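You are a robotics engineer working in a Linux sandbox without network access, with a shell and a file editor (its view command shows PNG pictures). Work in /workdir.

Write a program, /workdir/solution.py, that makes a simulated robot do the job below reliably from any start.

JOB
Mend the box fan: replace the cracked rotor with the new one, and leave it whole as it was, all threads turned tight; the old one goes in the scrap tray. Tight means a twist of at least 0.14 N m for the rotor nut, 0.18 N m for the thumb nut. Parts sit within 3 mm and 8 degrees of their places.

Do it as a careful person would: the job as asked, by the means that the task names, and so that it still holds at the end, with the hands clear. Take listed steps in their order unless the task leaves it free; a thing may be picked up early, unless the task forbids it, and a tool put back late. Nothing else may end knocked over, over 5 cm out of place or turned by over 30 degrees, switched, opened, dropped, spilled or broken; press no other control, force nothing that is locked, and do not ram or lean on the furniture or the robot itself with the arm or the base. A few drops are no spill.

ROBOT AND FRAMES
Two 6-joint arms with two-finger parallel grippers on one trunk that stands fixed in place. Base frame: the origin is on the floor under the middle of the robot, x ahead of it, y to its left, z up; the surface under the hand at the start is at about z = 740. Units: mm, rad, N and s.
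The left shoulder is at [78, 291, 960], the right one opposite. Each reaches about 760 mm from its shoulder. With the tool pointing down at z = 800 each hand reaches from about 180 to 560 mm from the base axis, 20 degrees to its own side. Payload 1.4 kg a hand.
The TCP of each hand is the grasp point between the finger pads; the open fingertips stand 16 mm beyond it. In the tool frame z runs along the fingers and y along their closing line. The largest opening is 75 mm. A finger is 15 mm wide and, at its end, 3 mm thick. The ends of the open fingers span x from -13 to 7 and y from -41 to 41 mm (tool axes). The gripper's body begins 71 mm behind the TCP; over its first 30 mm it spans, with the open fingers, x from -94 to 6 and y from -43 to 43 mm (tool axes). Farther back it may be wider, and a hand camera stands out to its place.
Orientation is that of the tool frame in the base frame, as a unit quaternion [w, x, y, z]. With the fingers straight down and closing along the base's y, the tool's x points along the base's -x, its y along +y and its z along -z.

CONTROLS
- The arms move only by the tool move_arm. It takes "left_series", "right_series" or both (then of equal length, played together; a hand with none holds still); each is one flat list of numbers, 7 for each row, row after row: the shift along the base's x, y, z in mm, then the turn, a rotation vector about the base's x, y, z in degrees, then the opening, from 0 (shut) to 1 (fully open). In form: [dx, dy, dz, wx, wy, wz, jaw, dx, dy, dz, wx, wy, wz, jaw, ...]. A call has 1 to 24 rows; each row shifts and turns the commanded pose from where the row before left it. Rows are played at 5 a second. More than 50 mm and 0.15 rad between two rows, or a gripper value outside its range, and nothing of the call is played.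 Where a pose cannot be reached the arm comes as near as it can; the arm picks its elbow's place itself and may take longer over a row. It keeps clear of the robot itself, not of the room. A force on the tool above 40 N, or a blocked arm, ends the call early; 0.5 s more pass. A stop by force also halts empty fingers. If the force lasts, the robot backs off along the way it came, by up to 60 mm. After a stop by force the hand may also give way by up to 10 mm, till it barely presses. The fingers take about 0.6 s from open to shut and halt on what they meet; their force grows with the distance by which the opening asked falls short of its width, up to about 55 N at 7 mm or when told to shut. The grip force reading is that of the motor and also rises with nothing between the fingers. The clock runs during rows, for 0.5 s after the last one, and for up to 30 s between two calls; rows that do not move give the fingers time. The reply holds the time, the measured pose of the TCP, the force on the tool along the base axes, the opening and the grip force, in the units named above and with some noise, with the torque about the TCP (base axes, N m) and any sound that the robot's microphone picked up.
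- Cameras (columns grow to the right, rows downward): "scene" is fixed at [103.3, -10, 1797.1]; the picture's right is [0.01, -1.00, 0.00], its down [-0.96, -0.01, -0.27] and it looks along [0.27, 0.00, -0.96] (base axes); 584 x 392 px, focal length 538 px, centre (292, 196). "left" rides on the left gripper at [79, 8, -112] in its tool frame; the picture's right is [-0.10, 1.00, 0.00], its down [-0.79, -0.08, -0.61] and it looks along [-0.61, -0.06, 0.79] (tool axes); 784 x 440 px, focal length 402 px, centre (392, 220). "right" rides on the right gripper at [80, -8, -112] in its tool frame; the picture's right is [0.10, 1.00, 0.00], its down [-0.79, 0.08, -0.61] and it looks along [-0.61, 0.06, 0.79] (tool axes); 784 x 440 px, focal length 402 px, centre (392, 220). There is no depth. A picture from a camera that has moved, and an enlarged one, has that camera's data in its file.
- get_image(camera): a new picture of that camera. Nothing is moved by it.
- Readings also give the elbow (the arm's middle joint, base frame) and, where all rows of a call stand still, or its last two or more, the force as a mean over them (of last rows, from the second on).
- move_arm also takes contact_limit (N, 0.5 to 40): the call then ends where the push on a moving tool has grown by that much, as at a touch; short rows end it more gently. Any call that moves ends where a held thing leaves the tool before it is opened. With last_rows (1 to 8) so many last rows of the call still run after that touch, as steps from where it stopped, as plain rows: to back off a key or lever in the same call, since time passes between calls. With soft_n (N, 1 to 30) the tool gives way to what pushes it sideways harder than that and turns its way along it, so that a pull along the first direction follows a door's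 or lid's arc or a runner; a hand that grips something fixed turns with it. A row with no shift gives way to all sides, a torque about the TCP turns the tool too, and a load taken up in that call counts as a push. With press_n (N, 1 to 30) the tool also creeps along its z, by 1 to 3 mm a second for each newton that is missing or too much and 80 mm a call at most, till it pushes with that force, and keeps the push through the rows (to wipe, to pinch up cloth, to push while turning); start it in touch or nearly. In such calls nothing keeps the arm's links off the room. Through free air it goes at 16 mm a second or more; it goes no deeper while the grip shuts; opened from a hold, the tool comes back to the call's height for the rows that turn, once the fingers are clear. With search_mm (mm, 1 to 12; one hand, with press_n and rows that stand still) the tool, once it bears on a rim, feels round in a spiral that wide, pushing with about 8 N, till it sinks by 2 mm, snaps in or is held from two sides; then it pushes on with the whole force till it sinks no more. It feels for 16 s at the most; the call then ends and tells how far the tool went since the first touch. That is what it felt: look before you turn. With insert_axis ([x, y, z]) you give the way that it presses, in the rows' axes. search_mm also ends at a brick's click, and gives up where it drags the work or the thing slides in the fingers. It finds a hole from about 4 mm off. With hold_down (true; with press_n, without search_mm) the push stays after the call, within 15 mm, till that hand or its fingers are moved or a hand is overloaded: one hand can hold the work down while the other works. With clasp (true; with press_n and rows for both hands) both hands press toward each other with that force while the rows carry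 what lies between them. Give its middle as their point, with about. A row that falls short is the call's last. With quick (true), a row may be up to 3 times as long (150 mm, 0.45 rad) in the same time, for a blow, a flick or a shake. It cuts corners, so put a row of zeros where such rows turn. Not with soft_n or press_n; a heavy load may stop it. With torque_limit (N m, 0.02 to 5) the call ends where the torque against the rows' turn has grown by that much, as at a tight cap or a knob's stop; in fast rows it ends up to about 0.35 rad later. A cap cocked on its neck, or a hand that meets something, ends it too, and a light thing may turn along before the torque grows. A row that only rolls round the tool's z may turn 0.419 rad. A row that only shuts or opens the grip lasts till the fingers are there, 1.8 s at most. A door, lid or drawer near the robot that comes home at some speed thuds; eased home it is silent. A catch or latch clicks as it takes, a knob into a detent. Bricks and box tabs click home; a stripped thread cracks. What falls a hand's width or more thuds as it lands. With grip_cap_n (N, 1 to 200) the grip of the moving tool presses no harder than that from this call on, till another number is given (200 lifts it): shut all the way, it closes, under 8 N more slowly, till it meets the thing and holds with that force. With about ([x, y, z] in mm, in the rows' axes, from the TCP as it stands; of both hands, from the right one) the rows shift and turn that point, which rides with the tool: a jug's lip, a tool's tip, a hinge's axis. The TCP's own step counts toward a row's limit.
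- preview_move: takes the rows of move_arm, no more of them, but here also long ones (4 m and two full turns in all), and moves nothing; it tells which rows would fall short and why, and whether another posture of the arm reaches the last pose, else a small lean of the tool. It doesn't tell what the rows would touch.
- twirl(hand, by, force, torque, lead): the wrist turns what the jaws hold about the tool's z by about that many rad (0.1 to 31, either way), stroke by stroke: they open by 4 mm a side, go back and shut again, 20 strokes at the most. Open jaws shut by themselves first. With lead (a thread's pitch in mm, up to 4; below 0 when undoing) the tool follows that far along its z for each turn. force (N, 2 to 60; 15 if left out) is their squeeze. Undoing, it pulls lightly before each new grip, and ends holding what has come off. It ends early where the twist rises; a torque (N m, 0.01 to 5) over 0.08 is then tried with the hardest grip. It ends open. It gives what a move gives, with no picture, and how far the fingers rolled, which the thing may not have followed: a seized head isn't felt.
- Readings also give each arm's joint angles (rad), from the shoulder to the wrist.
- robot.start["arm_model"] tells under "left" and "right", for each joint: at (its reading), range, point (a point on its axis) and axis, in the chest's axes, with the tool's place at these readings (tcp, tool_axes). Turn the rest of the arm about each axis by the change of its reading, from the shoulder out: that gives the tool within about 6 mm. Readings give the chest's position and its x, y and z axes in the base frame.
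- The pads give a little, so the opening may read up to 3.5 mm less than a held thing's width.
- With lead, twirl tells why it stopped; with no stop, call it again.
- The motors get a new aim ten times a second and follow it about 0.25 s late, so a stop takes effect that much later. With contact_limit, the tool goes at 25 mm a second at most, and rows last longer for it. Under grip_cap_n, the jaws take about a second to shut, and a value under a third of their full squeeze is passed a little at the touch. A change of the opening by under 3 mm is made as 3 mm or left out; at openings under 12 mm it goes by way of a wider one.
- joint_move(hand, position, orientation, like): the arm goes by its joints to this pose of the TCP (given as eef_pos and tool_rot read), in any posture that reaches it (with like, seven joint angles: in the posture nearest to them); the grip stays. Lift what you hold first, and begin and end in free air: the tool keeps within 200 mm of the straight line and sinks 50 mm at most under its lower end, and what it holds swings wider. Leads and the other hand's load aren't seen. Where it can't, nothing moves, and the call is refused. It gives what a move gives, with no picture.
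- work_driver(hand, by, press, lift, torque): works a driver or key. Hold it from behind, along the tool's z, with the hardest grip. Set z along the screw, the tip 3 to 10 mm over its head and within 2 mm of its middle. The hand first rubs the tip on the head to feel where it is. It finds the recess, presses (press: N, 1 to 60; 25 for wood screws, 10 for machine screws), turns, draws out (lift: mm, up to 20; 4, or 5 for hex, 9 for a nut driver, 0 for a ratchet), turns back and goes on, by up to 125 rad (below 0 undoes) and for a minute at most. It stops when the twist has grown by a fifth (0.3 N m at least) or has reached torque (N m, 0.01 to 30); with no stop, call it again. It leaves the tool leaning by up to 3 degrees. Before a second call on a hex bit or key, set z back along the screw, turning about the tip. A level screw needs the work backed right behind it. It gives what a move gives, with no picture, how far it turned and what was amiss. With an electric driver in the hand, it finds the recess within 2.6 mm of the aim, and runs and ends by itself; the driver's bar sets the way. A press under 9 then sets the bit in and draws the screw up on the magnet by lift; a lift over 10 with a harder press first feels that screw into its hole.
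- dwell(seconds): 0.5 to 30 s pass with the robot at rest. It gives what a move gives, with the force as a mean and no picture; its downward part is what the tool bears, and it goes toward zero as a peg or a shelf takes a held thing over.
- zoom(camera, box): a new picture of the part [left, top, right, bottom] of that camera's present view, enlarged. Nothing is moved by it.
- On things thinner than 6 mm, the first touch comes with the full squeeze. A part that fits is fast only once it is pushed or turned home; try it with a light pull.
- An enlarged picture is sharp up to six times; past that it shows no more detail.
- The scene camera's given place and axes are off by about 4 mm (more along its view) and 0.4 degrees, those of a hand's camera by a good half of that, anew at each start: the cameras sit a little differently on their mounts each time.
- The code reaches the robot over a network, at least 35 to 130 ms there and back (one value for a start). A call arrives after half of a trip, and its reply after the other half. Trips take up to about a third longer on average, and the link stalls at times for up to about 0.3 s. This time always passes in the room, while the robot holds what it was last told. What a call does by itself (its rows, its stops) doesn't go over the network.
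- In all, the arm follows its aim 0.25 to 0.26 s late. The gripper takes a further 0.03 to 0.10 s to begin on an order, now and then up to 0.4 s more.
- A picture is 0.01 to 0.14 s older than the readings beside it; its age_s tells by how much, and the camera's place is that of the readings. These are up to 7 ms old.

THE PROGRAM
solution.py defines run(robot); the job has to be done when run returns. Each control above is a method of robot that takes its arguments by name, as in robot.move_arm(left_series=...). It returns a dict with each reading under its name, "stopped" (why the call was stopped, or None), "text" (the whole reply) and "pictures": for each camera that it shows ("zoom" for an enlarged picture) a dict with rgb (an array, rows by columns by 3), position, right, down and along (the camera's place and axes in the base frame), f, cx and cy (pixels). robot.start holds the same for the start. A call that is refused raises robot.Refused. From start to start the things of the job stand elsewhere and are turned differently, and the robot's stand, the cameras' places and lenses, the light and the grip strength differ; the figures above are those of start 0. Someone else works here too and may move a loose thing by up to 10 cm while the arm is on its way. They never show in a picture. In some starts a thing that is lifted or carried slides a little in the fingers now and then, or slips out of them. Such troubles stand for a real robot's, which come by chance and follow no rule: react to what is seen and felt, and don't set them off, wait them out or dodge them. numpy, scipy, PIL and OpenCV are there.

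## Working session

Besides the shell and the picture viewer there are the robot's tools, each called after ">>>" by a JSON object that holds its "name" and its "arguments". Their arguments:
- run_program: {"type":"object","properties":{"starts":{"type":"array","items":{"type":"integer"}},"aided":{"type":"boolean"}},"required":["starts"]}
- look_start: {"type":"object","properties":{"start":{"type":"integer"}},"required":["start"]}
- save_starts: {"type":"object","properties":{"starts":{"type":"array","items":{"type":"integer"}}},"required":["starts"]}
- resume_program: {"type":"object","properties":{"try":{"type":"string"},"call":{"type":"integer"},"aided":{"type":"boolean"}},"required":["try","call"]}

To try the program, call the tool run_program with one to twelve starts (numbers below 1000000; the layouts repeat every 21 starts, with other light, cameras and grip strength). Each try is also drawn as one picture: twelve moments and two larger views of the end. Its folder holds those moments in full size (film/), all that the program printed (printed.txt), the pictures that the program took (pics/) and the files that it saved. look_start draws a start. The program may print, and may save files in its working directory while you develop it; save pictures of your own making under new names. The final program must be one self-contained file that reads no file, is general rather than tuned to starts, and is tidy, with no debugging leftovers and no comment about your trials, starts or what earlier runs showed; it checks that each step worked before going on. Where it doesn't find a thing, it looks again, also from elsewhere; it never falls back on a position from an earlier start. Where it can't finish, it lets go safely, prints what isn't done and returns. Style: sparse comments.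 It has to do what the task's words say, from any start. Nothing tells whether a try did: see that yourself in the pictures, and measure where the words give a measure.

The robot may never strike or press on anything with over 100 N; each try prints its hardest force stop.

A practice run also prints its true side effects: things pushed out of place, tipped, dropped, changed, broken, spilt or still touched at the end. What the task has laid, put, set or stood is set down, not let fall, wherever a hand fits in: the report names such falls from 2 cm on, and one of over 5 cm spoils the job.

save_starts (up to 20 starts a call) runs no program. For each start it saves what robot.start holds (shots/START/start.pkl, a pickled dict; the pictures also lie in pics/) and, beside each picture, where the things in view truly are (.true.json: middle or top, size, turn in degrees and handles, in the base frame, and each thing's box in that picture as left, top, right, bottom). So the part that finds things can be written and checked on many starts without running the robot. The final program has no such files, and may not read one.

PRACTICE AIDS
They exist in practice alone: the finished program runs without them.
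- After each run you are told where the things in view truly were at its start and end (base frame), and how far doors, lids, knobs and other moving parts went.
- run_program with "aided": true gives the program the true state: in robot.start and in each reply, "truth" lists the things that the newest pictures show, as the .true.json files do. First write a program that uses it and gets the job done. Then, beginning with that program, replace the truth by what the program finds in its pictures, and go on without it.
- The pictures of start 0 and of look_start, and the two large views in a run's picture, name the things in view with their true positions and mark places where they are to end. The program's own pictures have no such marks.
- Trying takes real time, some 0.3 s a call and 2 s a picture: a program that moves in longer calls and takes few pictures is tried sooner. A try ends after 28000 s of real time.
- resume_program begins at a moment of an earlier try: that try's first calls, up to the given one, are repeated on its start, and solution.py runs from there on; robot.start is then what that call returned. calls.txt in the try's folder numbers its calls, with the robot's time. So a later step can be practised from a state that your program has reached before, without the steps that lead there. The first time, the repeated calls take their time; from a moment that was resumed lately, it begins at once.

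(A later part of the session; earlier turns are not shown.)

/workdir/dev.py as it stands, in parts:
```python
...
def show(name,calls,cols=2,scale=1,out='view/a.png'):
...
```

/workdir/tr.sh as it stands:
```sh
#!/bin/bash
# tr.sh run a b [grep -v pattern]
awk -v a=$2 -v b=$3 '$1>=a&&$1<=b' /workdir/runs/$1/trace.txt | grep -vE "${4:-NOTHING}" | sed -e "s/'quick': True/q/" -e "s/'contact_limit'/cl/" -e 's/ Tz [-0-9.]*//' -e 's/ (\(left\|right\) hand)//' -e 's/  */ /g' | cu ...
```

```bash
cd /workdir && W=200 ./tr.sh 029_start33 670 705; grep "let go" runs/029_start33/trace.txt
```

```text
 670 1130.8 look l at [-56.2 -57.7 77.8] yaw 62 True 154/171 innov [ 1.2 -0.8 0.4] [ 0. -0. 0.3]
 670 1130.8 gauge 1.87 count 1.29 56/70 true (array([-57., -56., 74.]), -18.0, 0)
 671 1137.0 mv l 23 [-0.6 0.6 -0.4 0. -0. -0.1] jaw 35 {q} F [ 0.9 -0.9 -0.3] gap 34.9 0.1 
 672 1142.9 mv l 24 [ 0.1 9.8 -0.7 4.1 -8.9 -211.5] jaw 20 {q, 'torque_limit': 0.32} F [-4.5 3.9 0.5] gap 23.7 44.2 
 673 1146.2 mv l 12 [ -0.2 -9.8 0.4 -4.1 8.9 211.5] jaw 35 {q} F [-2.8 3.9 1.2] gap 34.9 0.1 
 675 1147.3 look l at [-57.4 -56.9 76.8] yaw 62 True 148/164 innov [ 0.1 -0.3 -0. ] [-0. -0. 0.1]
 675 1147.3 gauge 0.56 count 0.11 66/70 true (array([-58., -56., 73.]), -81.0, 0)
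 676 1151.5 mv l 24 [ 0.5 9.9 -0.4 4.2 -8.8 -211.5] jaw 20 {q, 'torque_limit': 0.32} F [ 0. 2.1 -1.3] gap 23.9 51.0 ['stopped in row 10: the torque grew by the amount asked; the commanded pose is now 
 677 1153.5 mv l 6 [ 5.6 -0.8 -0.9 -1.3 3. 75. ] jaw 35 {q} F [ 2.3 -0.8 -1.1] gap 35.1 0.1 
 679 1154.7 look l at [-57.3 -56.1 77. ] yaw 62 True 148/164 innov [ 0.4 0.4 -0.1] [ 0. -0.1 -0.1]
 679 1154.7 gauge 0.35 count 0.00 65/70 true (array([-57., -57., 73.]), -156.0, 0)
 680 1156.7 mv l 12 [ -3. -0.6 0.4 0.8 -1.5 -36.1] jaw 20 {q, 'torque_limit': 0.32} F [ 0.3 1.9 -0.9] gap 23.9 50.6 ['stopped in row 4: the torque grew by the amount asked; the commanded pose is now t
 681 1157.9 mv l 3 [-0.1 0. -0. 0.1 0.4 2.7] jaw 35 {q} F [ 1.6 0. -0.5] gap 34.9 0.1 
 681 1157.9 ==== step 13 put_on thumb nut real 1159
 681 1157.9 >> put_on thumb nut
 681 1157.9 !! TROUBLE the thumb nut is out of reach
 681 1157.9 >> recover
 682 1159.0 mv l 1 [0. 0. 0. 0. 0. 0.] jaw 35 F [0.1 0.4 0.7] gap 34.9 0.0 
 683 1160.3 mv l 2 [ 0. -0.3 0.2 -0.1 -0. 0.4] jaw 45 F [-0.9 1.1 0.1] gap 44.9 0.1 
 684 1161.1 mv l 1 [ 0.4 -0.2 44.8 -0.1 -0.1 0.2] jaw 45 F [-1.3 1.7 -1.9] gap 44.9 0.1 
 685 1161.9 mv r 1 [0. 0. 0. 0. 0. 0.] jaw 35 F [-0.4 0.6 -0.3] gap 35.1 0.0 
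 686 1163.2 mv r 2 [ 0. -0.6 0. 0.1 -0.1 -0. ] jaw 45 F [-0.5 -1.1 -0.3] gap 45.1 0.0 
 686 1163.2 >> put_on thumb nut
 686 1163.2 !! TROUBLE the thumb nut is out of reach
 686 1163.2 >> recover
 687 1164.2 mv l 1 [0. 0. 0. 0. 0. 0.] jaw 45 F [ 0.5 -0.4 -0.4] gap 44.9 0.1 
 688 1165.5 mv l 2 [-0.3 1. -1.2 0.2 0.1 0.2] jaw 55 F [ 0.2 -0.1 1.1] gap 54.8 0.1 
 689 1166.3 mv r 1 [0. 0. 0. 0. 0. 0.] jaw 45 F [0.4 0.1 0.7] gap 45.1 0.0 
 690 1167.5 mv r 2 [ 0. 0. -0. 0. -0. -0.] jaw 55 F [ 0.5 -0.3 1.5] gap 55.0 0.1 
 690 1167.5 >> put_on thumb nut
 690 1167.5 !! TROUBLE the thumb nut is out of reach
 690 1167.5 >> recover
 691 1168.6 mv l 1 [0. 0. 0. 0. 0. 0.] jaw 55 F [ 0.3 -0.2 0.5] gap 54.8 0.0 
 692 1169.9 mv l 2 [ 0.1 0.3 -0.3 0.1 0. 0.4] jaw 65 F [ 1.2 -1.4 0.4] gap 64.9 0.1 
 693 1170.7 mv r 1 [0. 0. 0. 0. 0. 0.] jaw 55 F [0.9 1.3 0.8] gap 55.0 0.1 
 694 1171.9 mv r 2 [ 0. -0.4 -0.3 -0. -0. -0. ] jaw 65 F [ 0.4 -0.3 -0.1] gap 65.1 0.1 
 694 1171.9 >> put_on thumb nut
 694 1171.9 !! TROUBLE the thumb nut is out of reach
 694 1171.9 >> recover
 695 1172.9 mv l 1 [0. 0. 0. 0. 0. 0.] jaw 65 F [ 0.8 -0.3 0.7] gap 64.9 0.1 
 696 1174.2 mv l 2 [-0.2 0.9 -0.5 -0. -0. 0.3] jaw 75 F [ 1.9 -1.9 0.1] gap 75.0 0.0 
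 697 1175.0 mv r 1 [0. 0. 0. 0. 0. 0.] jaw 65 F [-0.1 1.2 0.1] gap 65.1 0.0 
 698 1176.2 mv r 2 [-0. 0.1 0. -0. 0. -0. ] jaw 75 F [1.3 0. 0.7] gap 75.0 0.0 
 698 1176.2 >> put_on thumb nut
 698 1176.2 !! TROUBLE the thumb nut is out of reach
 698 1176.2 >> recover
 699 1177.4 mv l 1 [0. 0. 0. 0. 0. 0.] jaw 75 F [ 1.2 -0.8 0.4] gap 75.0 0.0 
 700 1178.4 mv l 2 [-0.3 0.7 -0.6 0. 0.1 0.3] jaw 75 F [ 0.7 -0.7 -0.3] gap 75.0 0.1 
 701 1179.2 mv r 1 [0. 0. 0. 0. 0. 0.] jaw 75 F [-0.2 -0.2 -0.1] gap 75.0 0.0 
 701 1179.2 >> put_on thumb nut
 701 1179.2 !! TROUBLE the thumb nut is out of reach
 701 1179.2 ==== step 14 withdraw None real 1171
 701 1179.2 >> recover
 702 1180.3 mv l 1 [0. 0. 0. 0. 0. 0.] jaw 75 F [ 1.2 -1.2 0. ] gap 75.0 0.0 
 703 1181.2 mv r 1 [0. 0. 0. 0. 0. 0.] jaw 75 F [ 0.6 -0.4 0.9] gap 75.0 0.1 
 704 1183.4 mv l 8 [ 36. 291.3 151.6 3.7 -2.9 -63.6] jaw 75 {q} F [-3.3 -1.1 -2.3] gap 75.0 0.0 
 705 1184.3 mv r 1 [-0.4 1. -0.1 -0.1 0.2 -0. ] jaw 75 {q} F [ 1.6 -0.4 0.2] gap 75.0 0.0 
  92  149.9   let go thumb nut [ 56.9 135.8   1.7]
 146  263.4   let go thumb nut [-40.3 137.    1.2]
 200  379.5   let go thumb nut [ -53.3 -150.2    1.4]
 255  495.2   let go thumb nut [   3.8 -137.9    1. ]
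 287  530.1   let go guard [ 64.9 420.    1.3]
 343  648.4   let go rotor nut [ 97.7 175.4   0.8]
 376  685.6   let go cracked rotor [  58.5 -300.9    4.7]
 425  736.1   let go new rotor [ 0.  0. 22.]
 465  772.9   let go rotor nut [ 0.   0.  49.7]
 527  894.8   let go guard [ 0.  0. 60.]
 568  932.9   let go thumb nut [57. 57. 69.]
 643 1060.9   let go thumb nut [-57. -57.  69.]
```

```bash
cd /workdir && W=200 ./tr.sh 029_start54 525 560; W=200 ./tr.sh 029_start54 120 145
```

```text
 525 880.6 look l at [-0.8 0.4 54.9] yaw 72 True 187/207 187/207 105/207 innov [-0.1 -0.5 0.1] [ 0.1 0. -1.9]
 525 880.6 gauge -0.23 count 0.00 52/75 true (array([ 0., 0., 52.]), -77.0, 0)
 526 882.7 mv l 12 [ -2.3 -0.5 0.4 0.8 -1.3 -34.3] jaw 22 {q, 'torque_limit': 0.28} F [-1.7 1.8 0.3] gap 26.0 34.5 ['stopped in row 4: the torque grew by the amount asked; the commanded pose is now th
 527 884.0 mv l 3 [ 0.5 0.1 -0.3 -0. 0.3 4. ] jaw 37 {q} F [-1.6 1.1 -0.3] gap 37.1 0.1 
 527 884.0 ==== step 10 put_on guard real 896
 527 884.0 >> put_on guard
 527 884.0 >> pick guard left 15 4.9
 528 885.1 mv l 2 [ 0.7 -0.4 67.9 -0.2 0. -0.5] jaw 37 F [ 1. -1. -1.8] gap 37.1 0.0 
 529 887.9 mv l 10 [162.3 225.9 -57.7 4.1 -2.7 -67.9] jaw 52 {q} F [-3.1 0. 2. ] gap 52.1 0.0 
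 531 889.0 look l at [170.5 214.1 64.6] yaw 5 False 0/0 innov [-0.1 -0.1 0. ] [-0. -0. 0.]
 531 889.0 follow True 344/371 343/371 guard at [170.2 212. 0.6] yaw 46.5 tilt 0.5 | est-true [ 3.2 -2. 0.6] yaw -42.0 tilt 0
 532 890.0 mv l 1 [ 0.6 -2.8 -28.3 -0. 0.1 -0.1] jaw 52 F [ 0.7 -0.2 1.6] gap 52.1 0.0 
 534 891.0 look l at [169.9 211.6 36.6] yaw 5 False 0/0 innov [-0.1 -0. -0. ] [-0. -0. 0.]
 534 891.0 follow True 342/380 342/380 guard at [170.2 211.6 0.6] yaw 46.5 tilt 0.4 | est-true [ 3.2 -2.5 0.6] yaw -42.0 tilt 0
 535 892.8 mv l 5 [ 0. -0.4 -21.9 -0. -0. -0. ] jaw 52 {cl: 10.0} F [-1.9 1.1 0.8] gap 52.1 0.1 
 537 893.9 look l at [169.7 211.7 14.1] yaw 5 False 0/0 innov [-0. -0. -0.] [-0. -0. 0.]
 537 893.9 follow True 309/374 309/374 guard at [169.7 212.2 0.7] yaw 46.7 tilt 0.5 | est-true [ 2.7 -1.9 0.7] yaw -42.0 tilt 0
 538 895.8 mv l 2 [0. 0. 0. 0. 0. 0.] jaw 22 F [-0.8 1. 1.5] gap 27.9 35.4 
 539 896.6 mv l 1 [-0.5 0.2 25.3 0.1 0. -0.1] jaw 22 F [ 1.3 -0.2 -2.9] gap 27.9 35.0 
 541 897.6 look l at [168.2 213. 36.5] yaw 5 False 0/0 innov [ 0.1 -0. -0.1] [-0. 0.1 0.1]
 541 897.6 inspect True 288/339 hold [ 0.1 -0. -0.3] [ 0. -0.5] guard at [168.3 213.1 23.2] yaw 46.8 tilt 0.5 | est-true [ 3.3 -1. 2.2] yaw -42.0 tilt 0
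 541 897.6 >> insert left
 542 898.8 mv l 2 [-1.4 1.3 83. -0.1 0.3 0.2] jaw 22 F [ 0.8 -0.1 -2.6] gap 27.9 35.0 
 543 900.7 mv l 7 [-170. -218.6 -0.1 -0. -0. -46.9] jaw 22 {'quick': False} F [ 3.5 -1.9 -1.5] gap 27.9 34.9 
 545 901.8 look l at [ 0.7 1.4 119.7] yaw -41 True 85/147 85/147 88/147 innov [-1. 0.1 -0.4] [-0. 0.3 0.4]
 545 901.8 inspect True 236/339 hold [ 0.3 0. -0.4] [0.6 0.4] guard at [ 0.7 1.3 106.3] yaw 0.7 tilt 0.7 | est-true [0.8 0.2 0.3] yaw -89.0 tilt 1
 546 903.4 mv l 1 [ -0.5 -0.9 -28.3 -0. -0.5 -0.6] jaw 22 F [-0.2 0.3 2.1] gap 27.9 35.0 
 548 904.4 look l at [ 0.5 0.5 92.6] yaw -42 False 82/144 68/142 69/157 innov [-0.2 -0.1 -0. ] [ 0. 0.1 -0. ]
 548 904.4 !! TROUBLE the fan is not where it was
 548 904.4 >> recover
 549 906.1 mv l 1 [0. 0. 0. 0. 0. 0.] jaw 22 F [0.1 0.6 1.3] gap 27.9 35.2 
 550 906.9 mv l 1 [ 0.8 0.5 29.5 -0. 0. -0.2] jaw 22 F [ 0.1 0.2 -2.9] gap 27.9 35.0 
 551 907.6 mv r 1 [0. 0. 0. 0. 0. 0.] jaw 52 F [-0.8 0.3 -0.6] gap 51.9 0.1 
 552 908.8 mv r 2 [ 0.3 0.7 0.5 -0.1 -0.2 0.2] jaw 62 F [ 0.2 -0.4 -0.2] gap 61.9 0.0 
 552 908.8 >> put_on guard
 552 908.8 >> insert left
 553 909.7 mv l 1 [-0.8 -0.5 -0. 0.1 0. 0.2] jaw 22 {'quick': False} F [ 1.6 -1.1 -0.2] gap 27.9 34.9 
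 555 910.7 look l at [ -0.2 0.5 121.2] yaw -42 True 85/143 85/143 87/143 innov [ 0.5 1.5 -0.1] [0.1 0. 0.3]
 555 910.7 inspect True 237/339 hold [ 0.3 0. -0.4] [ 0. -0.] guard at [ 0. 0.3 107.7] yaw -0.1 tilt 0.0 | est-true [0. 0.3 0.7] yaw -90.0 tilt 0
 556 912.3 mv l 1 [ -0.5 -0.8 -29.1 -0.1 -0. -0.1] jaw 22 F [0.6 0.4 1.9] gap 27.9 35.0 
 558 913.4 look l at [-2. 1.1 91.7] yaw -42 False 81/151 81/151 79/151 innov [-0.1 0. 0. ] [ 0. -0. -0.]
 558 913.4 !! TROUBLE the fan is not where it was
 558 913.4 >> recover
 559 914.8 mv l 1 [0. 0. 0. 0. 0. 0.] jaw 22 F [0.2 0.2 0.6] gap 27.9 34.9 
 560 915.6 mv l 1 [-1.9 1. 29.5 0.1 -0.1 -0.2] jaw 22 F [ 0. -0.6 -4.5] gap 27.9 35.3 
 120 220.3 mv l 23 [ 0. -0.2 0.4 -0. 0. -0.1] jaw 35 {q} F [-4.2 1.3 -0.8] gap 35.0 0.0 
 121 225.9 mv l 23 [ 0. 0.1 0.6 0. -0.1 0. ] jaw 35 {q} F [-3.1 1.1 0.9] gap 35.0 0.0 
 123 227.0 look l at [-57.4 56.3 81.6] yaw -136 False 67/89 67/89 62/89 innov [ 0.4 -0.5 0.3] [-0.1 -0.1 -0.1]
 123 227.0 gauge None count 5.30 68/70 true (array([-57., 57., 78.]), 6.0, 0)
 124 233.4 mv l 23 [ 0.3 0. 0.9 0. 0. -0. ] jaw 35 {q} F [-4.1 1.1 -1.1] gap 35.0 0.1 
 125 239.1 mv l 23 [ 0.2 0.1 0. -0. -0. -0. ] jaw 35 {q} F [-2. -0.3 -1.3] gap 35.1 0.0 
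 126 244.7 mv l 23 [-0.1 -0. -0.2 -0.1 -0. 0. ] jaw 35 {q} F [-3.4 2.4 0.4] gap 35.0 0.1 
 128 245.8 look l at [-56.2 56.3 82.7] yaw -136 True 67/89 67/89 66/89 innov [ 0.4 -0. 0. ] [0. 0.1 0.2]
 128 245.8 gauge 5.91 count 6.00 60/69 true (array([-57., 58., 79.]), -81.0, 0)
 128 245.8 >> pick thumb nut left 15 -44.5
 129 248.3 mv l 5 [-4.4 -5. 1.5 -2.7 2.8 90.4] jaw 35 {q} F [ 1.4 0.3 -0.4] gap 35.0 0.1 
 131 249.4 look l at [-57.4 58. 82.3] yaw -45 True 124/200 124/200 124/200 innov [-0.1 0.8 -0.2] [ 0.1 0. -0. ]
 132 250.9 mv l 1 [ 0.3 -1. 0.5 0.1 -0.2 0.2] jaw 35 F [ 1.1 0.4 -1. ] gap 35.0 0.1 
 133 251.6 mv l 1 [ 0. -0.6 -0.1 -0. -0. -0.1] jaw 35 F [1.9 0.3 0.3] gap 35.0 0.0 
 134 252.8 mv l 2 [0. 0. 0. 0. 0. 0.] jaw 20 F [2.1 0.4 1.3] gap 23.9 33.8 
 134 252.8 >> draw_off left
 135 253.8 mv l 2 [ 0.3 -0.5 6.2 0.1 -0.1 -0.1] jaw 20 {cl: 15.0} F [ 1.7 0.5 -1.6] gap 23.9 34.0 
 137 254.9 look l at [-56.2 55.6 88.9] yaw -45 False 81/200 104/197 107/198 innov [ 0.1 -0.5 0.7] [-0. -0.1 -0. ]
 138 256.4 mv l 1 [ 0.1 -0. -6. -0. -0. 0. ] jaw 20 F [-0.8 0.5 2. ] gap 23.9 34.2 
 139 257.6 mv l 2 [0. 0. 0. 0. 0. 0.] jaw 35 F [-1.4 0.2 0.2] gap 35.0 0.1 
 139 257.6 let go thumb nut [-57. 57. 69.]
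 139 257.6 !! TROUBLE the thumb nut is still fast
 139 257.6 >> recover
 140 258.3 mv l 1 [0. 0. 0. 0. 0. 0.] jaw 35 F [-1.6 1.8 0.3] gap 35.0 0.1 
 141 259.5 mv l 2 [-0.6 -0.2 0.4 0.1 -0.1 0. ] jaw 45 F [-1.2 1. -0.5] gap 44.9 0.1 
 142 260.2 mv l 1 [-0.3 0.3 38.5 0.1 -0.1 -0.1] jaw 45 F [ 0.7 -1.4 -2.1] gap 44.9 0.1 
 143 261.0 mv r 1 [0. 0. 0. 0. 0. 0.] jaw 75 F [ 0.3 -0.1 -0.2] gap 75.0 0.0 
 143 261.0 >> take_off thumb nut
 143 261.0 >> loosen thumb nut
 144 262.5 mv r 1 [-0.4 -0.4 1.6 0. -0.1 -0. ] jaw 75 {q} F [-1.7 0.6 -0.9] gap 75.0 0.1 
 145 263.7 mv l 2 [ 0.6 0.4 0. -0.3 0.3 0.2] jaw 35 {q} F [-1.9 1. -0.2] gap 35.0 0.0 
```

```bash
cd /workdir && python - <<'E'
from dev import *
show('029_start54',[131,137,545,548],2,1)
E
```

```text
(no output)
```

View /workdir/view/a.png

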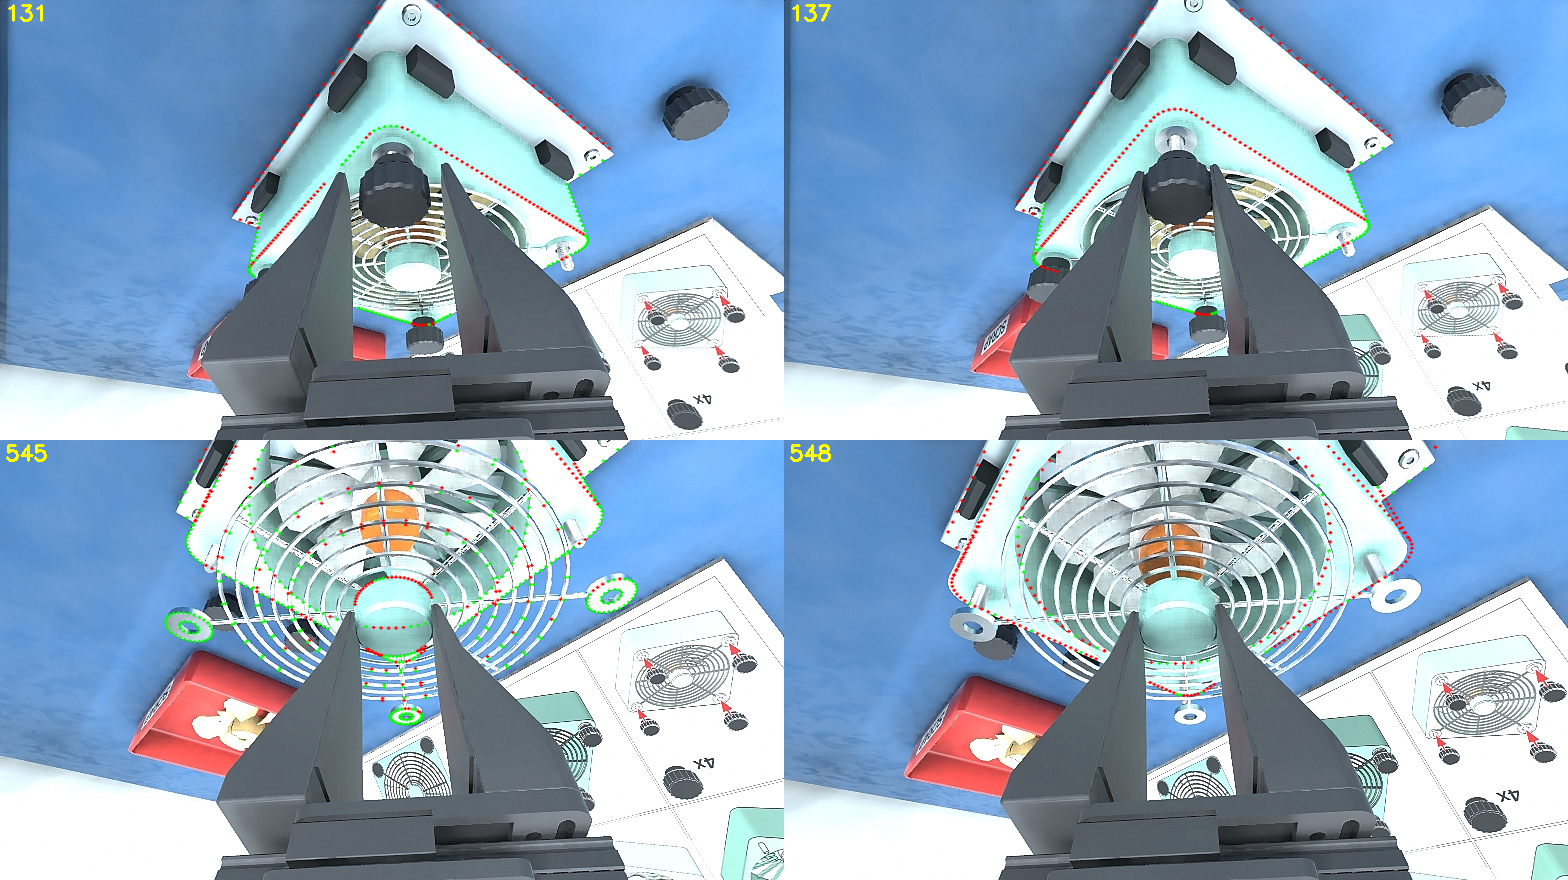

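```bash
cd /workdir && W=200 ./tr.sh 029_start25 375 412;  echo; W=220 ./tr.sh 029_start25 903 930; echo; W=220 ./tr.sh 029_start32 890 910
```

```text
 375 661.6 mv r 2 [0. 0. 0. 0. 0. 0.] jaw 30 F [-2.3 -1.1 0.5] gap 34.6 44.7 
 375 661.6 >> draw_off right
 376 662.5 mv r 2 [-0.1 0.7 6.5 0.1 0.2 0.4] jaw 30 {cl: 15.0} F [ 5. 3. -1.4] gap 34.6 44.2 
 378 663.6 look r at [-0.2 -0.3 48.1] yaw 33 True 200/217 innov [ 0.5 -0.7 -0.6] [-0. 0.1 0. ]
 379 666.0 mv r 8 [-0.7 0.1 34.4 0. -0. -0.2] jaw 30 {cl: 15.0} F [-1. 0.1 -1.3] gap 34.6 45.3 
 381 667.0 look r at [-0.3 -0.5 82.5] yaw 33 True 190/212 innov [-0.5 -0.1 -0.2] [-0. 0.1 -0. ]
 381 667.0 inspect True 116/189 hold [-0.3 0.1 0.2] [ 0.5 -0.1] cracked rotor at [-0.7 -0.6 61. ] yaw 5.7 tilt 0.5 | est-true [-0.6 0.4 1. ] yaw -88.0 tilt 0
 382 668.0 mv r 1 [-0. -1.5 37.9 -0.1 0.2 0.2] jaw 30 F [-1.8 -1.8 -2.6] gap 34.6 44.5 
 383 670.0 mv r 7 [ 1. -296. 11. -3.8 14. -39. ] jaw 30 {'quick': False} F [ 4.1 -0.7 -0.4] gap 34.6 44.8 
 385 671.1 look r at [ -7.5 -292.3 136.5] yaw -6 False 60/60 60/60 3/59 innov [ 0.1 -0.5 -0.2] [-0.1 0.1 -0.1]
 385 671.1 inspect True 108/189 hold [-0.4 0.2 0.6] [14.8 0.6] cracked rotor at [ -13.5 -291.7 116. ] yaw -34.1 tilt 15.0 | est-true [-6.6 -0.8 -1.4] yaw -127.0 tilt 14
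 385 671.1 follow False 18/102 47/95 scrap tray at [ 61.8 -300. -0.3] yaw 0.1 tilt 0.1 | est-true [1.8 0. 0.2] yaw -90.0 tilt 0
 385 671.1 locate False scrap tray at [ 61.8 -300. -0.3] yaw 0.1 tilt 0.1 | est-true [1.8 0. 0.2] yaw -90.0 tilt 0
 385 671.1 !! TROUBLE the scrap tray is not where it was
 385 671.1 >> recover
 386 672.5 mv l 1 [0. 0. 0. 0. 0. 0.] jaw 46 F [ 0.6 -0.1 0.4] gap 45.8 0.1 
 387 673.7 mv l 2 [ 1.8 -0.7 1.5 -0.3 -0.2 -0. ] jaw 56 F [-2.3 -0.6 -1.8] gap 55.7 0.1 
 388 674.5 mv r 1 [0. 0. 0. 0. 0. 0.] jaw 30 F [-1.7 0.5 0.3] gap 34.6 44.4 
 388 674.5 >> scrap cracked rotor
 388 674.5 >> search scrap tray
 389 675.2 mv l 1 [-3.7 1.4 -2.3 0.5 0.2 0.1] jaw 56 {q} F [2.6 0.2 1.3] gap 55.7 0.1 
 390 676.0 mv r 1 [28.3 -3. 34.8 -0.3 -4.8 -0.2] jaw 30 {'quick': False} F [-6.8 0.4 -1.7] gap 34.6 44.8 
 392 677.0 look r at [ 22.1 -300. 169.3] yaw -6 False 50/51 50/51 13/47 innov [0.5 0.1 0.4] [-0. -0.1 0.1]
 392 677.0 locate True 26/28 3/43 scrap tray at [ 35.7 -305.2 -2.4] yaw -0.5 tilt 0.0 | est-true [-24.3 -5.2 -1.9] yaw -90.0 tilt 0
 393 678.5 mv r 2 [-54.9 0.2 -35.8 0.5 5. -1. ] jaw 30 {'quick': False} F [3.5 0.3 0.7] gap 34.6 44.6 
 395 679.6 look r at [ -32.9 -298.3 137.4] yaw -7 True 70/73 70/73 39/71 innov [ 1.7 -0.1 2.8] [ 0.6 -0.4 0.1]
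 395 679.6 inspect True 113/190 hold [-0.4 0.3 0.7] [15.1 -0.5] cracked rotor at [ -39. -297.2 117.1] yaw -34.6 tilt 15.3 | est-true [-4.1 -1.6 2.7] yaw -127.0 tilt 15
 395 679.6 follow False 22/70 13/82 scrap tray at [ 35.7 -305.2 -2.4] yaw -0.5 tilt 0.0 | est-true [-24.3 -5.2 -1.9] yaw -90.0 tilt 0
 395 679.6 locate False 7/71 1/75 scrap tray at [ 35.7 -305.2 -2.4] yaw -0.5 tilt 0.0 | est-true [-24.3 -5.2 -1.9] yaw -90.0 tilt 0
 395 679.6 !! TROUBLE the scrap tray is not where it was
 395 679.6 >> recover
 396 681.1 mv l 1 [0. 0. 0. 0. 0. 0.] jaw 56 F [1.8 0. 0.9] gap 55.7 0.2 
 397 682.3 mv l 2 [ 0.8 -0.7 0.7 -0.3 -0.1 0. ] jaw 66 F [-1.2 -0.1 -0.8] gap 65.9 0.1 
 398 683.1 mv r 1 [0. 0. 0. 0. 0. 0.] jaw 30 F [ 1.6 -0.6 0. ] gap 34.6 45.0 
 398 683.1 >> scrap cracked rotor
 398 683.1 >> search scrap tray
 399 683.9 mv l 1 [-1.7 1.4 -1.5 0.5 0.1 -0. ] jaw 66 {q} F [ 1.7 -0.9 1.9] gap 65.9 0.1 
 400 684.7 mv r 1 [27.6 -2. 32.9 -1.1 -4.7 -0.4] jaw 30 {'quick': False} F [-6.9 0.6 -2. ] gap 34.6 44.7 
 402 685.7 look r at [ -3.1 -301.9 170.5] yaw -7 True 58/59 innov [0.9 0.7 0.5] [ 0.1 -0.2 -0. ]
 402 685.7 locate False 2/28 1/49 scrap tray at [ 35.7 -305.2 -2.4] yaw -0.5 tilt 0.0 | est-true [-24.3 -5.2 -1.9] yaw -90.0 tilt 0
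 403 687.1 mv r 2 [-70.1 8.4 -0.5 0. 0.3 0. ] jaw 30 {'quick': False} F [ 5. -1.9 0.7] gap 34.6 45.1 
 405 688.2 look r at [ -74.3 -287. 170.1] yaw -7 True 158/161 innov [ 0.2 -0. 0.5] [-0.1 0.4 -0.3]
 405 688.2 locate False 1/40 1/52 scrap tray at [ 35.7 -305.2 -2.4] yaw -0.5 tilt 0.0 | est-true [-24.3 -5.2 -1.9] yaw -90.0 tilt 0
 406 689.8 mv r 3 [-52.9 2.2 100.3 -0.6 -10.2 7.4] jaw 30 {'quick': False} F [-0.2 -0.5 -3.4] gap 34.6 45.0 
 407 689.8 locate True 12/362 103/160 14/160 scrap tray at [ 61.2 -282.9 -3.1] yaw 0.4 tilt 0.4 | est-true [ 1.1 16.9 -2.6] yaw -90.0 tilt 0
 408 691.7 mv r 4 [ 118.7 9.2 -134.5 0.5 14.6 -3.9] jaw 30 {'quick': False} F [-7.1 -0.1 -1.6] gap 34.6 44.4 
 410 692.8 look r at [ -5.7 -277.9 136.1] yaw -4 True 86/89 innov [ 1.4 -0.7 -0.7] [-0. -0.1 0.1]
 410 692.8 inspect True 113/190 hold [-0.6 0.3 0.8] [14.6 -0. ] cracked rotor at [ -11.8 -277.2 115.8] yaw -31.7 tilt 14.7 | est-true [-2. -0.4 2.4] yaw -125.0 tilt 14
 410 692.8 follow True 77/98 17/97 scrap tray at [ 57.5 -301.3 0.4] yaw -0.3 tilt 0.4 | est-true [-2.4 -1.3 0.9] yaw -90.0 tilt 0
 410 692.8 locate True scrap tray at [ 57.5 -301.3 0.4] yaw -0.3 tilt 0.4 | est-true [-2.4 -1.3 0.9] yaw -90.0 tilt 0
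 411 694.3 mv r 3 [ 63.6 -22.6 -48.3 -1. -15.1 -2.6] jaw 30 {'quick': False} F [ 3.1 -0.5 0.7] gap 34.6 45.3 

 903 1380.4 mv r 2 [0. 0. 0. 0. 0. 0.] jaw 35 F [-0.1 -0.1 0.1] gap 34.9 0.1 
 903 1380.4 let go thumb nut [ 57. -57. 69.]
 903 1380.4 >> tighten thumb nut
 904 1382.9 mv r 1 [-0.4 0.1 39. 0.6 -0.1 -0.1] jaw 35 {q} F [-3.9 -1.3 -2.7] gap 34.9 0.1 
 906 1384.0 look r at [ 55.4 -56.5 118. ] yaw -262 True 147/154 innov [-0.5 0.4 -0.2] [-0. 0.1 0.1]
 907 1384.9 mv r 1 [ 1.2 -0.3 -16.8 0.1 -0.2 -0.1] jaw 35 {q} F [7.5 2.7 0.1] gap 34.9 0.0 
 908 1387.5 mv r 9 [ -0.8 7.3 -0.1 5.8 2.9 -176.9] jaw 35 {q} F [-7.7 -3.9 0. ] gap 34.9 0.1 
 910 1388.5 look r at [ 56.9 -56. 104.3] yaw -78 True 55/55 innov [0.6 0.7 0.3] [ 0. -0.1 0. ]
 911 1391.3 mv r 10 [ 2.1 -6.9 -0. -6.7 -3.4 203.9] jaw 35 {q} F [-6. -3. -0.4] gap 34.9 0.0 
 913 1392.3 look r at [ 58. -54.9 105.6] yaw -235 True 177/194 innov [-0.3 1.4 0.2] [ 0.1 -0.1 0.2]
 914 1393.3 mv r 1 [-0.6 -1.7 -1.9 -0.2 0.2 -0.2] jaw 35 F [-5.8 -1.7 -1.5] gap 34.9 0.0 
 915 1394.1 mv r 1 [ 0.7 0.1 0.9 -0.1 -0.2 -0. ] jaw 35 F [-9.4 -3.3 -0.8] gap 34.9 0.1 
 916 1395.6 mv r 5 [ 0.2 0.1 -20.1 0. -0. 0. ] jaw 35 {cl: 10.0} F [-1.6 -0.6 -1.2] gap 34.9 0.0 ["stopped in row 5: the force on the tool changed by as much as was asked; the commanded pose now lies on the row's line, a
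 917 1396.5 mv r 3 [ 0.4 -0.1 -11.2 0.3 -0.2 -0.2] jaw 35 {cl: 10.0} F [-7. -2.5 -0.5] gap 34.9 0.0 ["stopped in row 2: the force on the tool changed by as much as was asked; the commanded pose now lies on the row's line
 917 1396.5 !! TROUBLE the fingers did not get round a thumb nut
 917 1396.5 >> recover
 918 1397.3 mv l 1 [0. 0. 0. 0. 0. 0.] jaw 35 F [-1. -0.8 -0.1] gap 34.9 0.0 
 919 1398.5 mv l 2 [-1.5 -1.4 0.3 0.2 -0. 0.3] jaw 45 F [1.1 1.2 1.3] gap 44.8 0.0 
 920 1399.2 mv r 1 [0. 0. 0. 0. 0. 0.] jaw 35 F [ 4.9 1.2 -0.2] gap 34.9 0.1 
 921 1400.2 mv r 2 [-1.3 -0.3 -2.1 -0.2 0.2 0. ] jaw 45 F [4.9 2.3 0.4] gap 45.1 0.0 
 922 1401.0 mv r 1 [-1.8 -1. 29.6 -0.1 0.2 0. ] jaw 45 F [-3.8 -1.3 -1.7] gap 45.1 0.0 
 922 1401.0 >> put_on thumb nut
 922 1401.0 >> tighten thumb nut
 923 1404.0 mv l 1 [ 2. 3.4 -0.5 -0.3 0.1 -0.5] jaw 45 {q} F [-2.6 -0.4 -1.8] gap 44.8 0.1 
 924 1405.2 mv r 3 [ 1. 0.5 0.2 1.2 -0. -27.2] jaw 35 {q} F [8.7 4. 0.5] gap 34.9 0.1 
 926 1406.2 look r at [ 55.3 -57.5 120.1] yaw -262 True 144/155 innov [-0.1 0.2 -0.1] [-0. -0.1 0.2]
 927 1407.2 mv r 1 [ 1.3 0.4 -18.2 0. -0.1 -0.1] jaw 35 {q} F [2.6 1.2 1.2] gap 34.9 0.1 
 928 1409.6 mv r 9 [ -1. 7.2 -0.1 6. 2.8 -176.9] jaw 35 {q} F [6.3 2.4 0.6] gap 34.9 0.1 
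 930 1410.7 look r at [ 59.4 -57.5 103.8] yaw -79 True 55/55 innov [ 0.7 -0.2 0.1] [-0.2 -0.1 -0.2]

 890 1331.6 look r at [ 58.6 -57.7 105.2] yaw -46 True 47/47 innov [ 1.6 -0. 1.5] [ 0.1 -0.2 -0.1]
 891 1333.7 mv r 7 [ 8.9 -6.9 1.9 -6.8 -12.7 149.3] jaw 35 {q} F [-1.9 -0.6 -0.6] gap 35.1 0.1 
 893 1334.8 look r at [ 57.7 -55.9 104.6] yaw -256 True 146/161 innov [1.6 2.3 3.6] [ 0.2 -0.5 0.2]
 894 1335.7 mv r 1 [-0.4 -1.1 -1.4 -0.1 0.5 -0.2] jaw 35 F [-5.8 -1.3 -1.1] gap 35.1 0.0 
 895 1337.0 mv r 5 [ 0. 0. -20.1 -0. 0. -0. ] jaw 35 {cl: 10.0} F [ 0.4 0.3 -1.1] gap 35.1 0.0 ["stopped in row 3: the force on the tool changed by as much as was asked; the commanded pose now lies on the row's line, as 
 896 1338.3 mv r 4 [ -0.1 -0.9 -15.3 0.2 0.1 -0.2] jaw 35 {cl: 10.0} F [-3.1 -1.6 -0.6] gap 35.1 0.1 ["stopped in row 4: the force on the tool changed by as much as was asked; the commanded pose now lies on the row's lin
 897 1339.7 mv r 2 [ 0.9 -0.8 -7.8 0.3 -0. -0.3] jaw 35 {cl: 10.0} F [-5.1 -2. -1.4] gap 35.1 0.1 ["stopped in row 2: the force on the tool changed by as much as was asked; the commanded pose now lies on the row's line, 
 898 1341.2 mv r 1 [-0.4 1.1 -0.4 -0.1 -0. 0.2] jaw 35 {cl: 10.0} F [4.3 2. 0.5] gap 35.1 0.1 ["stopped in row 1: the force on the tool changed by as much as was asked; the commanded pose now lies on the row's line, as f
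 899 1342.2 mv r 1 [ 0.3 1.1 1.9 -0.1 -0.2 0.2] jaw 35 {cl: 10.0} F [5.2 2. 0.3] gap 35.1 0.0 ["stopped in row 1: the force on the tool changed by as much as was asked; the commanded pose now lies on the row's line, as f
 899 1342.2 !! TROUBLE the fingers did not get round a thumb nut
 899 1342.2 >> recover
 900 1343.0 mv l 1 [0. 0. 0. 0. 0. 0.] jaw 35 F [0. 0.4 0. ] gap 35.0 0.1 
 901 1344.2 mv l 2 [-1.7 1. -0.9 0. -0.1 0.2] jaw 45 F [ 2.1 -0.1 2. ] gap 44.8 0.0 
 902 1345.0 mv r 1 [0. 0. 0. 0. 0. 0.] jaw 35 F [ 4.5 1.9 -0.3] gap 35.1 0.1 
 903 1346.1 mv r 2 [-0.1 0. 0. -0. 0. 0. ] jaw 45 F [5. 2.4 0.7] gap 45.0 0.0 
 904 1346.9 mv r 1 [ 0. 0.1 41.4 0.1 -0.2 -0.1] jaw 45 F [-8.8 -3.3 -1.6] gap 45.0 0.0 
 904 1346.9 >> put_on thumb nut
 904 1346.9 >> tighten thumb nut
 905 1349.4 mv l 1 [ 3.6 -1.6 2.2 0.1 -0. -0.2] jaw 45 {q} F [-2. 0.4 -2.6] gap 44.8 0.1 
 906 1350.6 mv r 2 [ 0.6 1. 0. -0.1 -0. 0.2] jaw 35 {q} F [-7.5 -4.5 -2. ] gap 35.1 0.1 
 908 1351.6 look r at [ 60.3 -56.3 125. ] yaw -256 True 148/161 148/161 136/160 innov [-0.1 -2.2 -0.6] [-0.2 0.2 -0.1]
 909 1352.7 mv r 1 [ -1.7 0.7 -20.4 -0. 0.2 0.1] jaw 35 {q} F [ 6. 2.3 -0.3] gap 35.1 0.3 
 910 1354.9 mv r 7 [ -9.4 6.9 -2. 6.8 12.5 -146.2] jaw 35 {q} F [-8. -5.9 -1.6] gap 35.1 0.1 
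```

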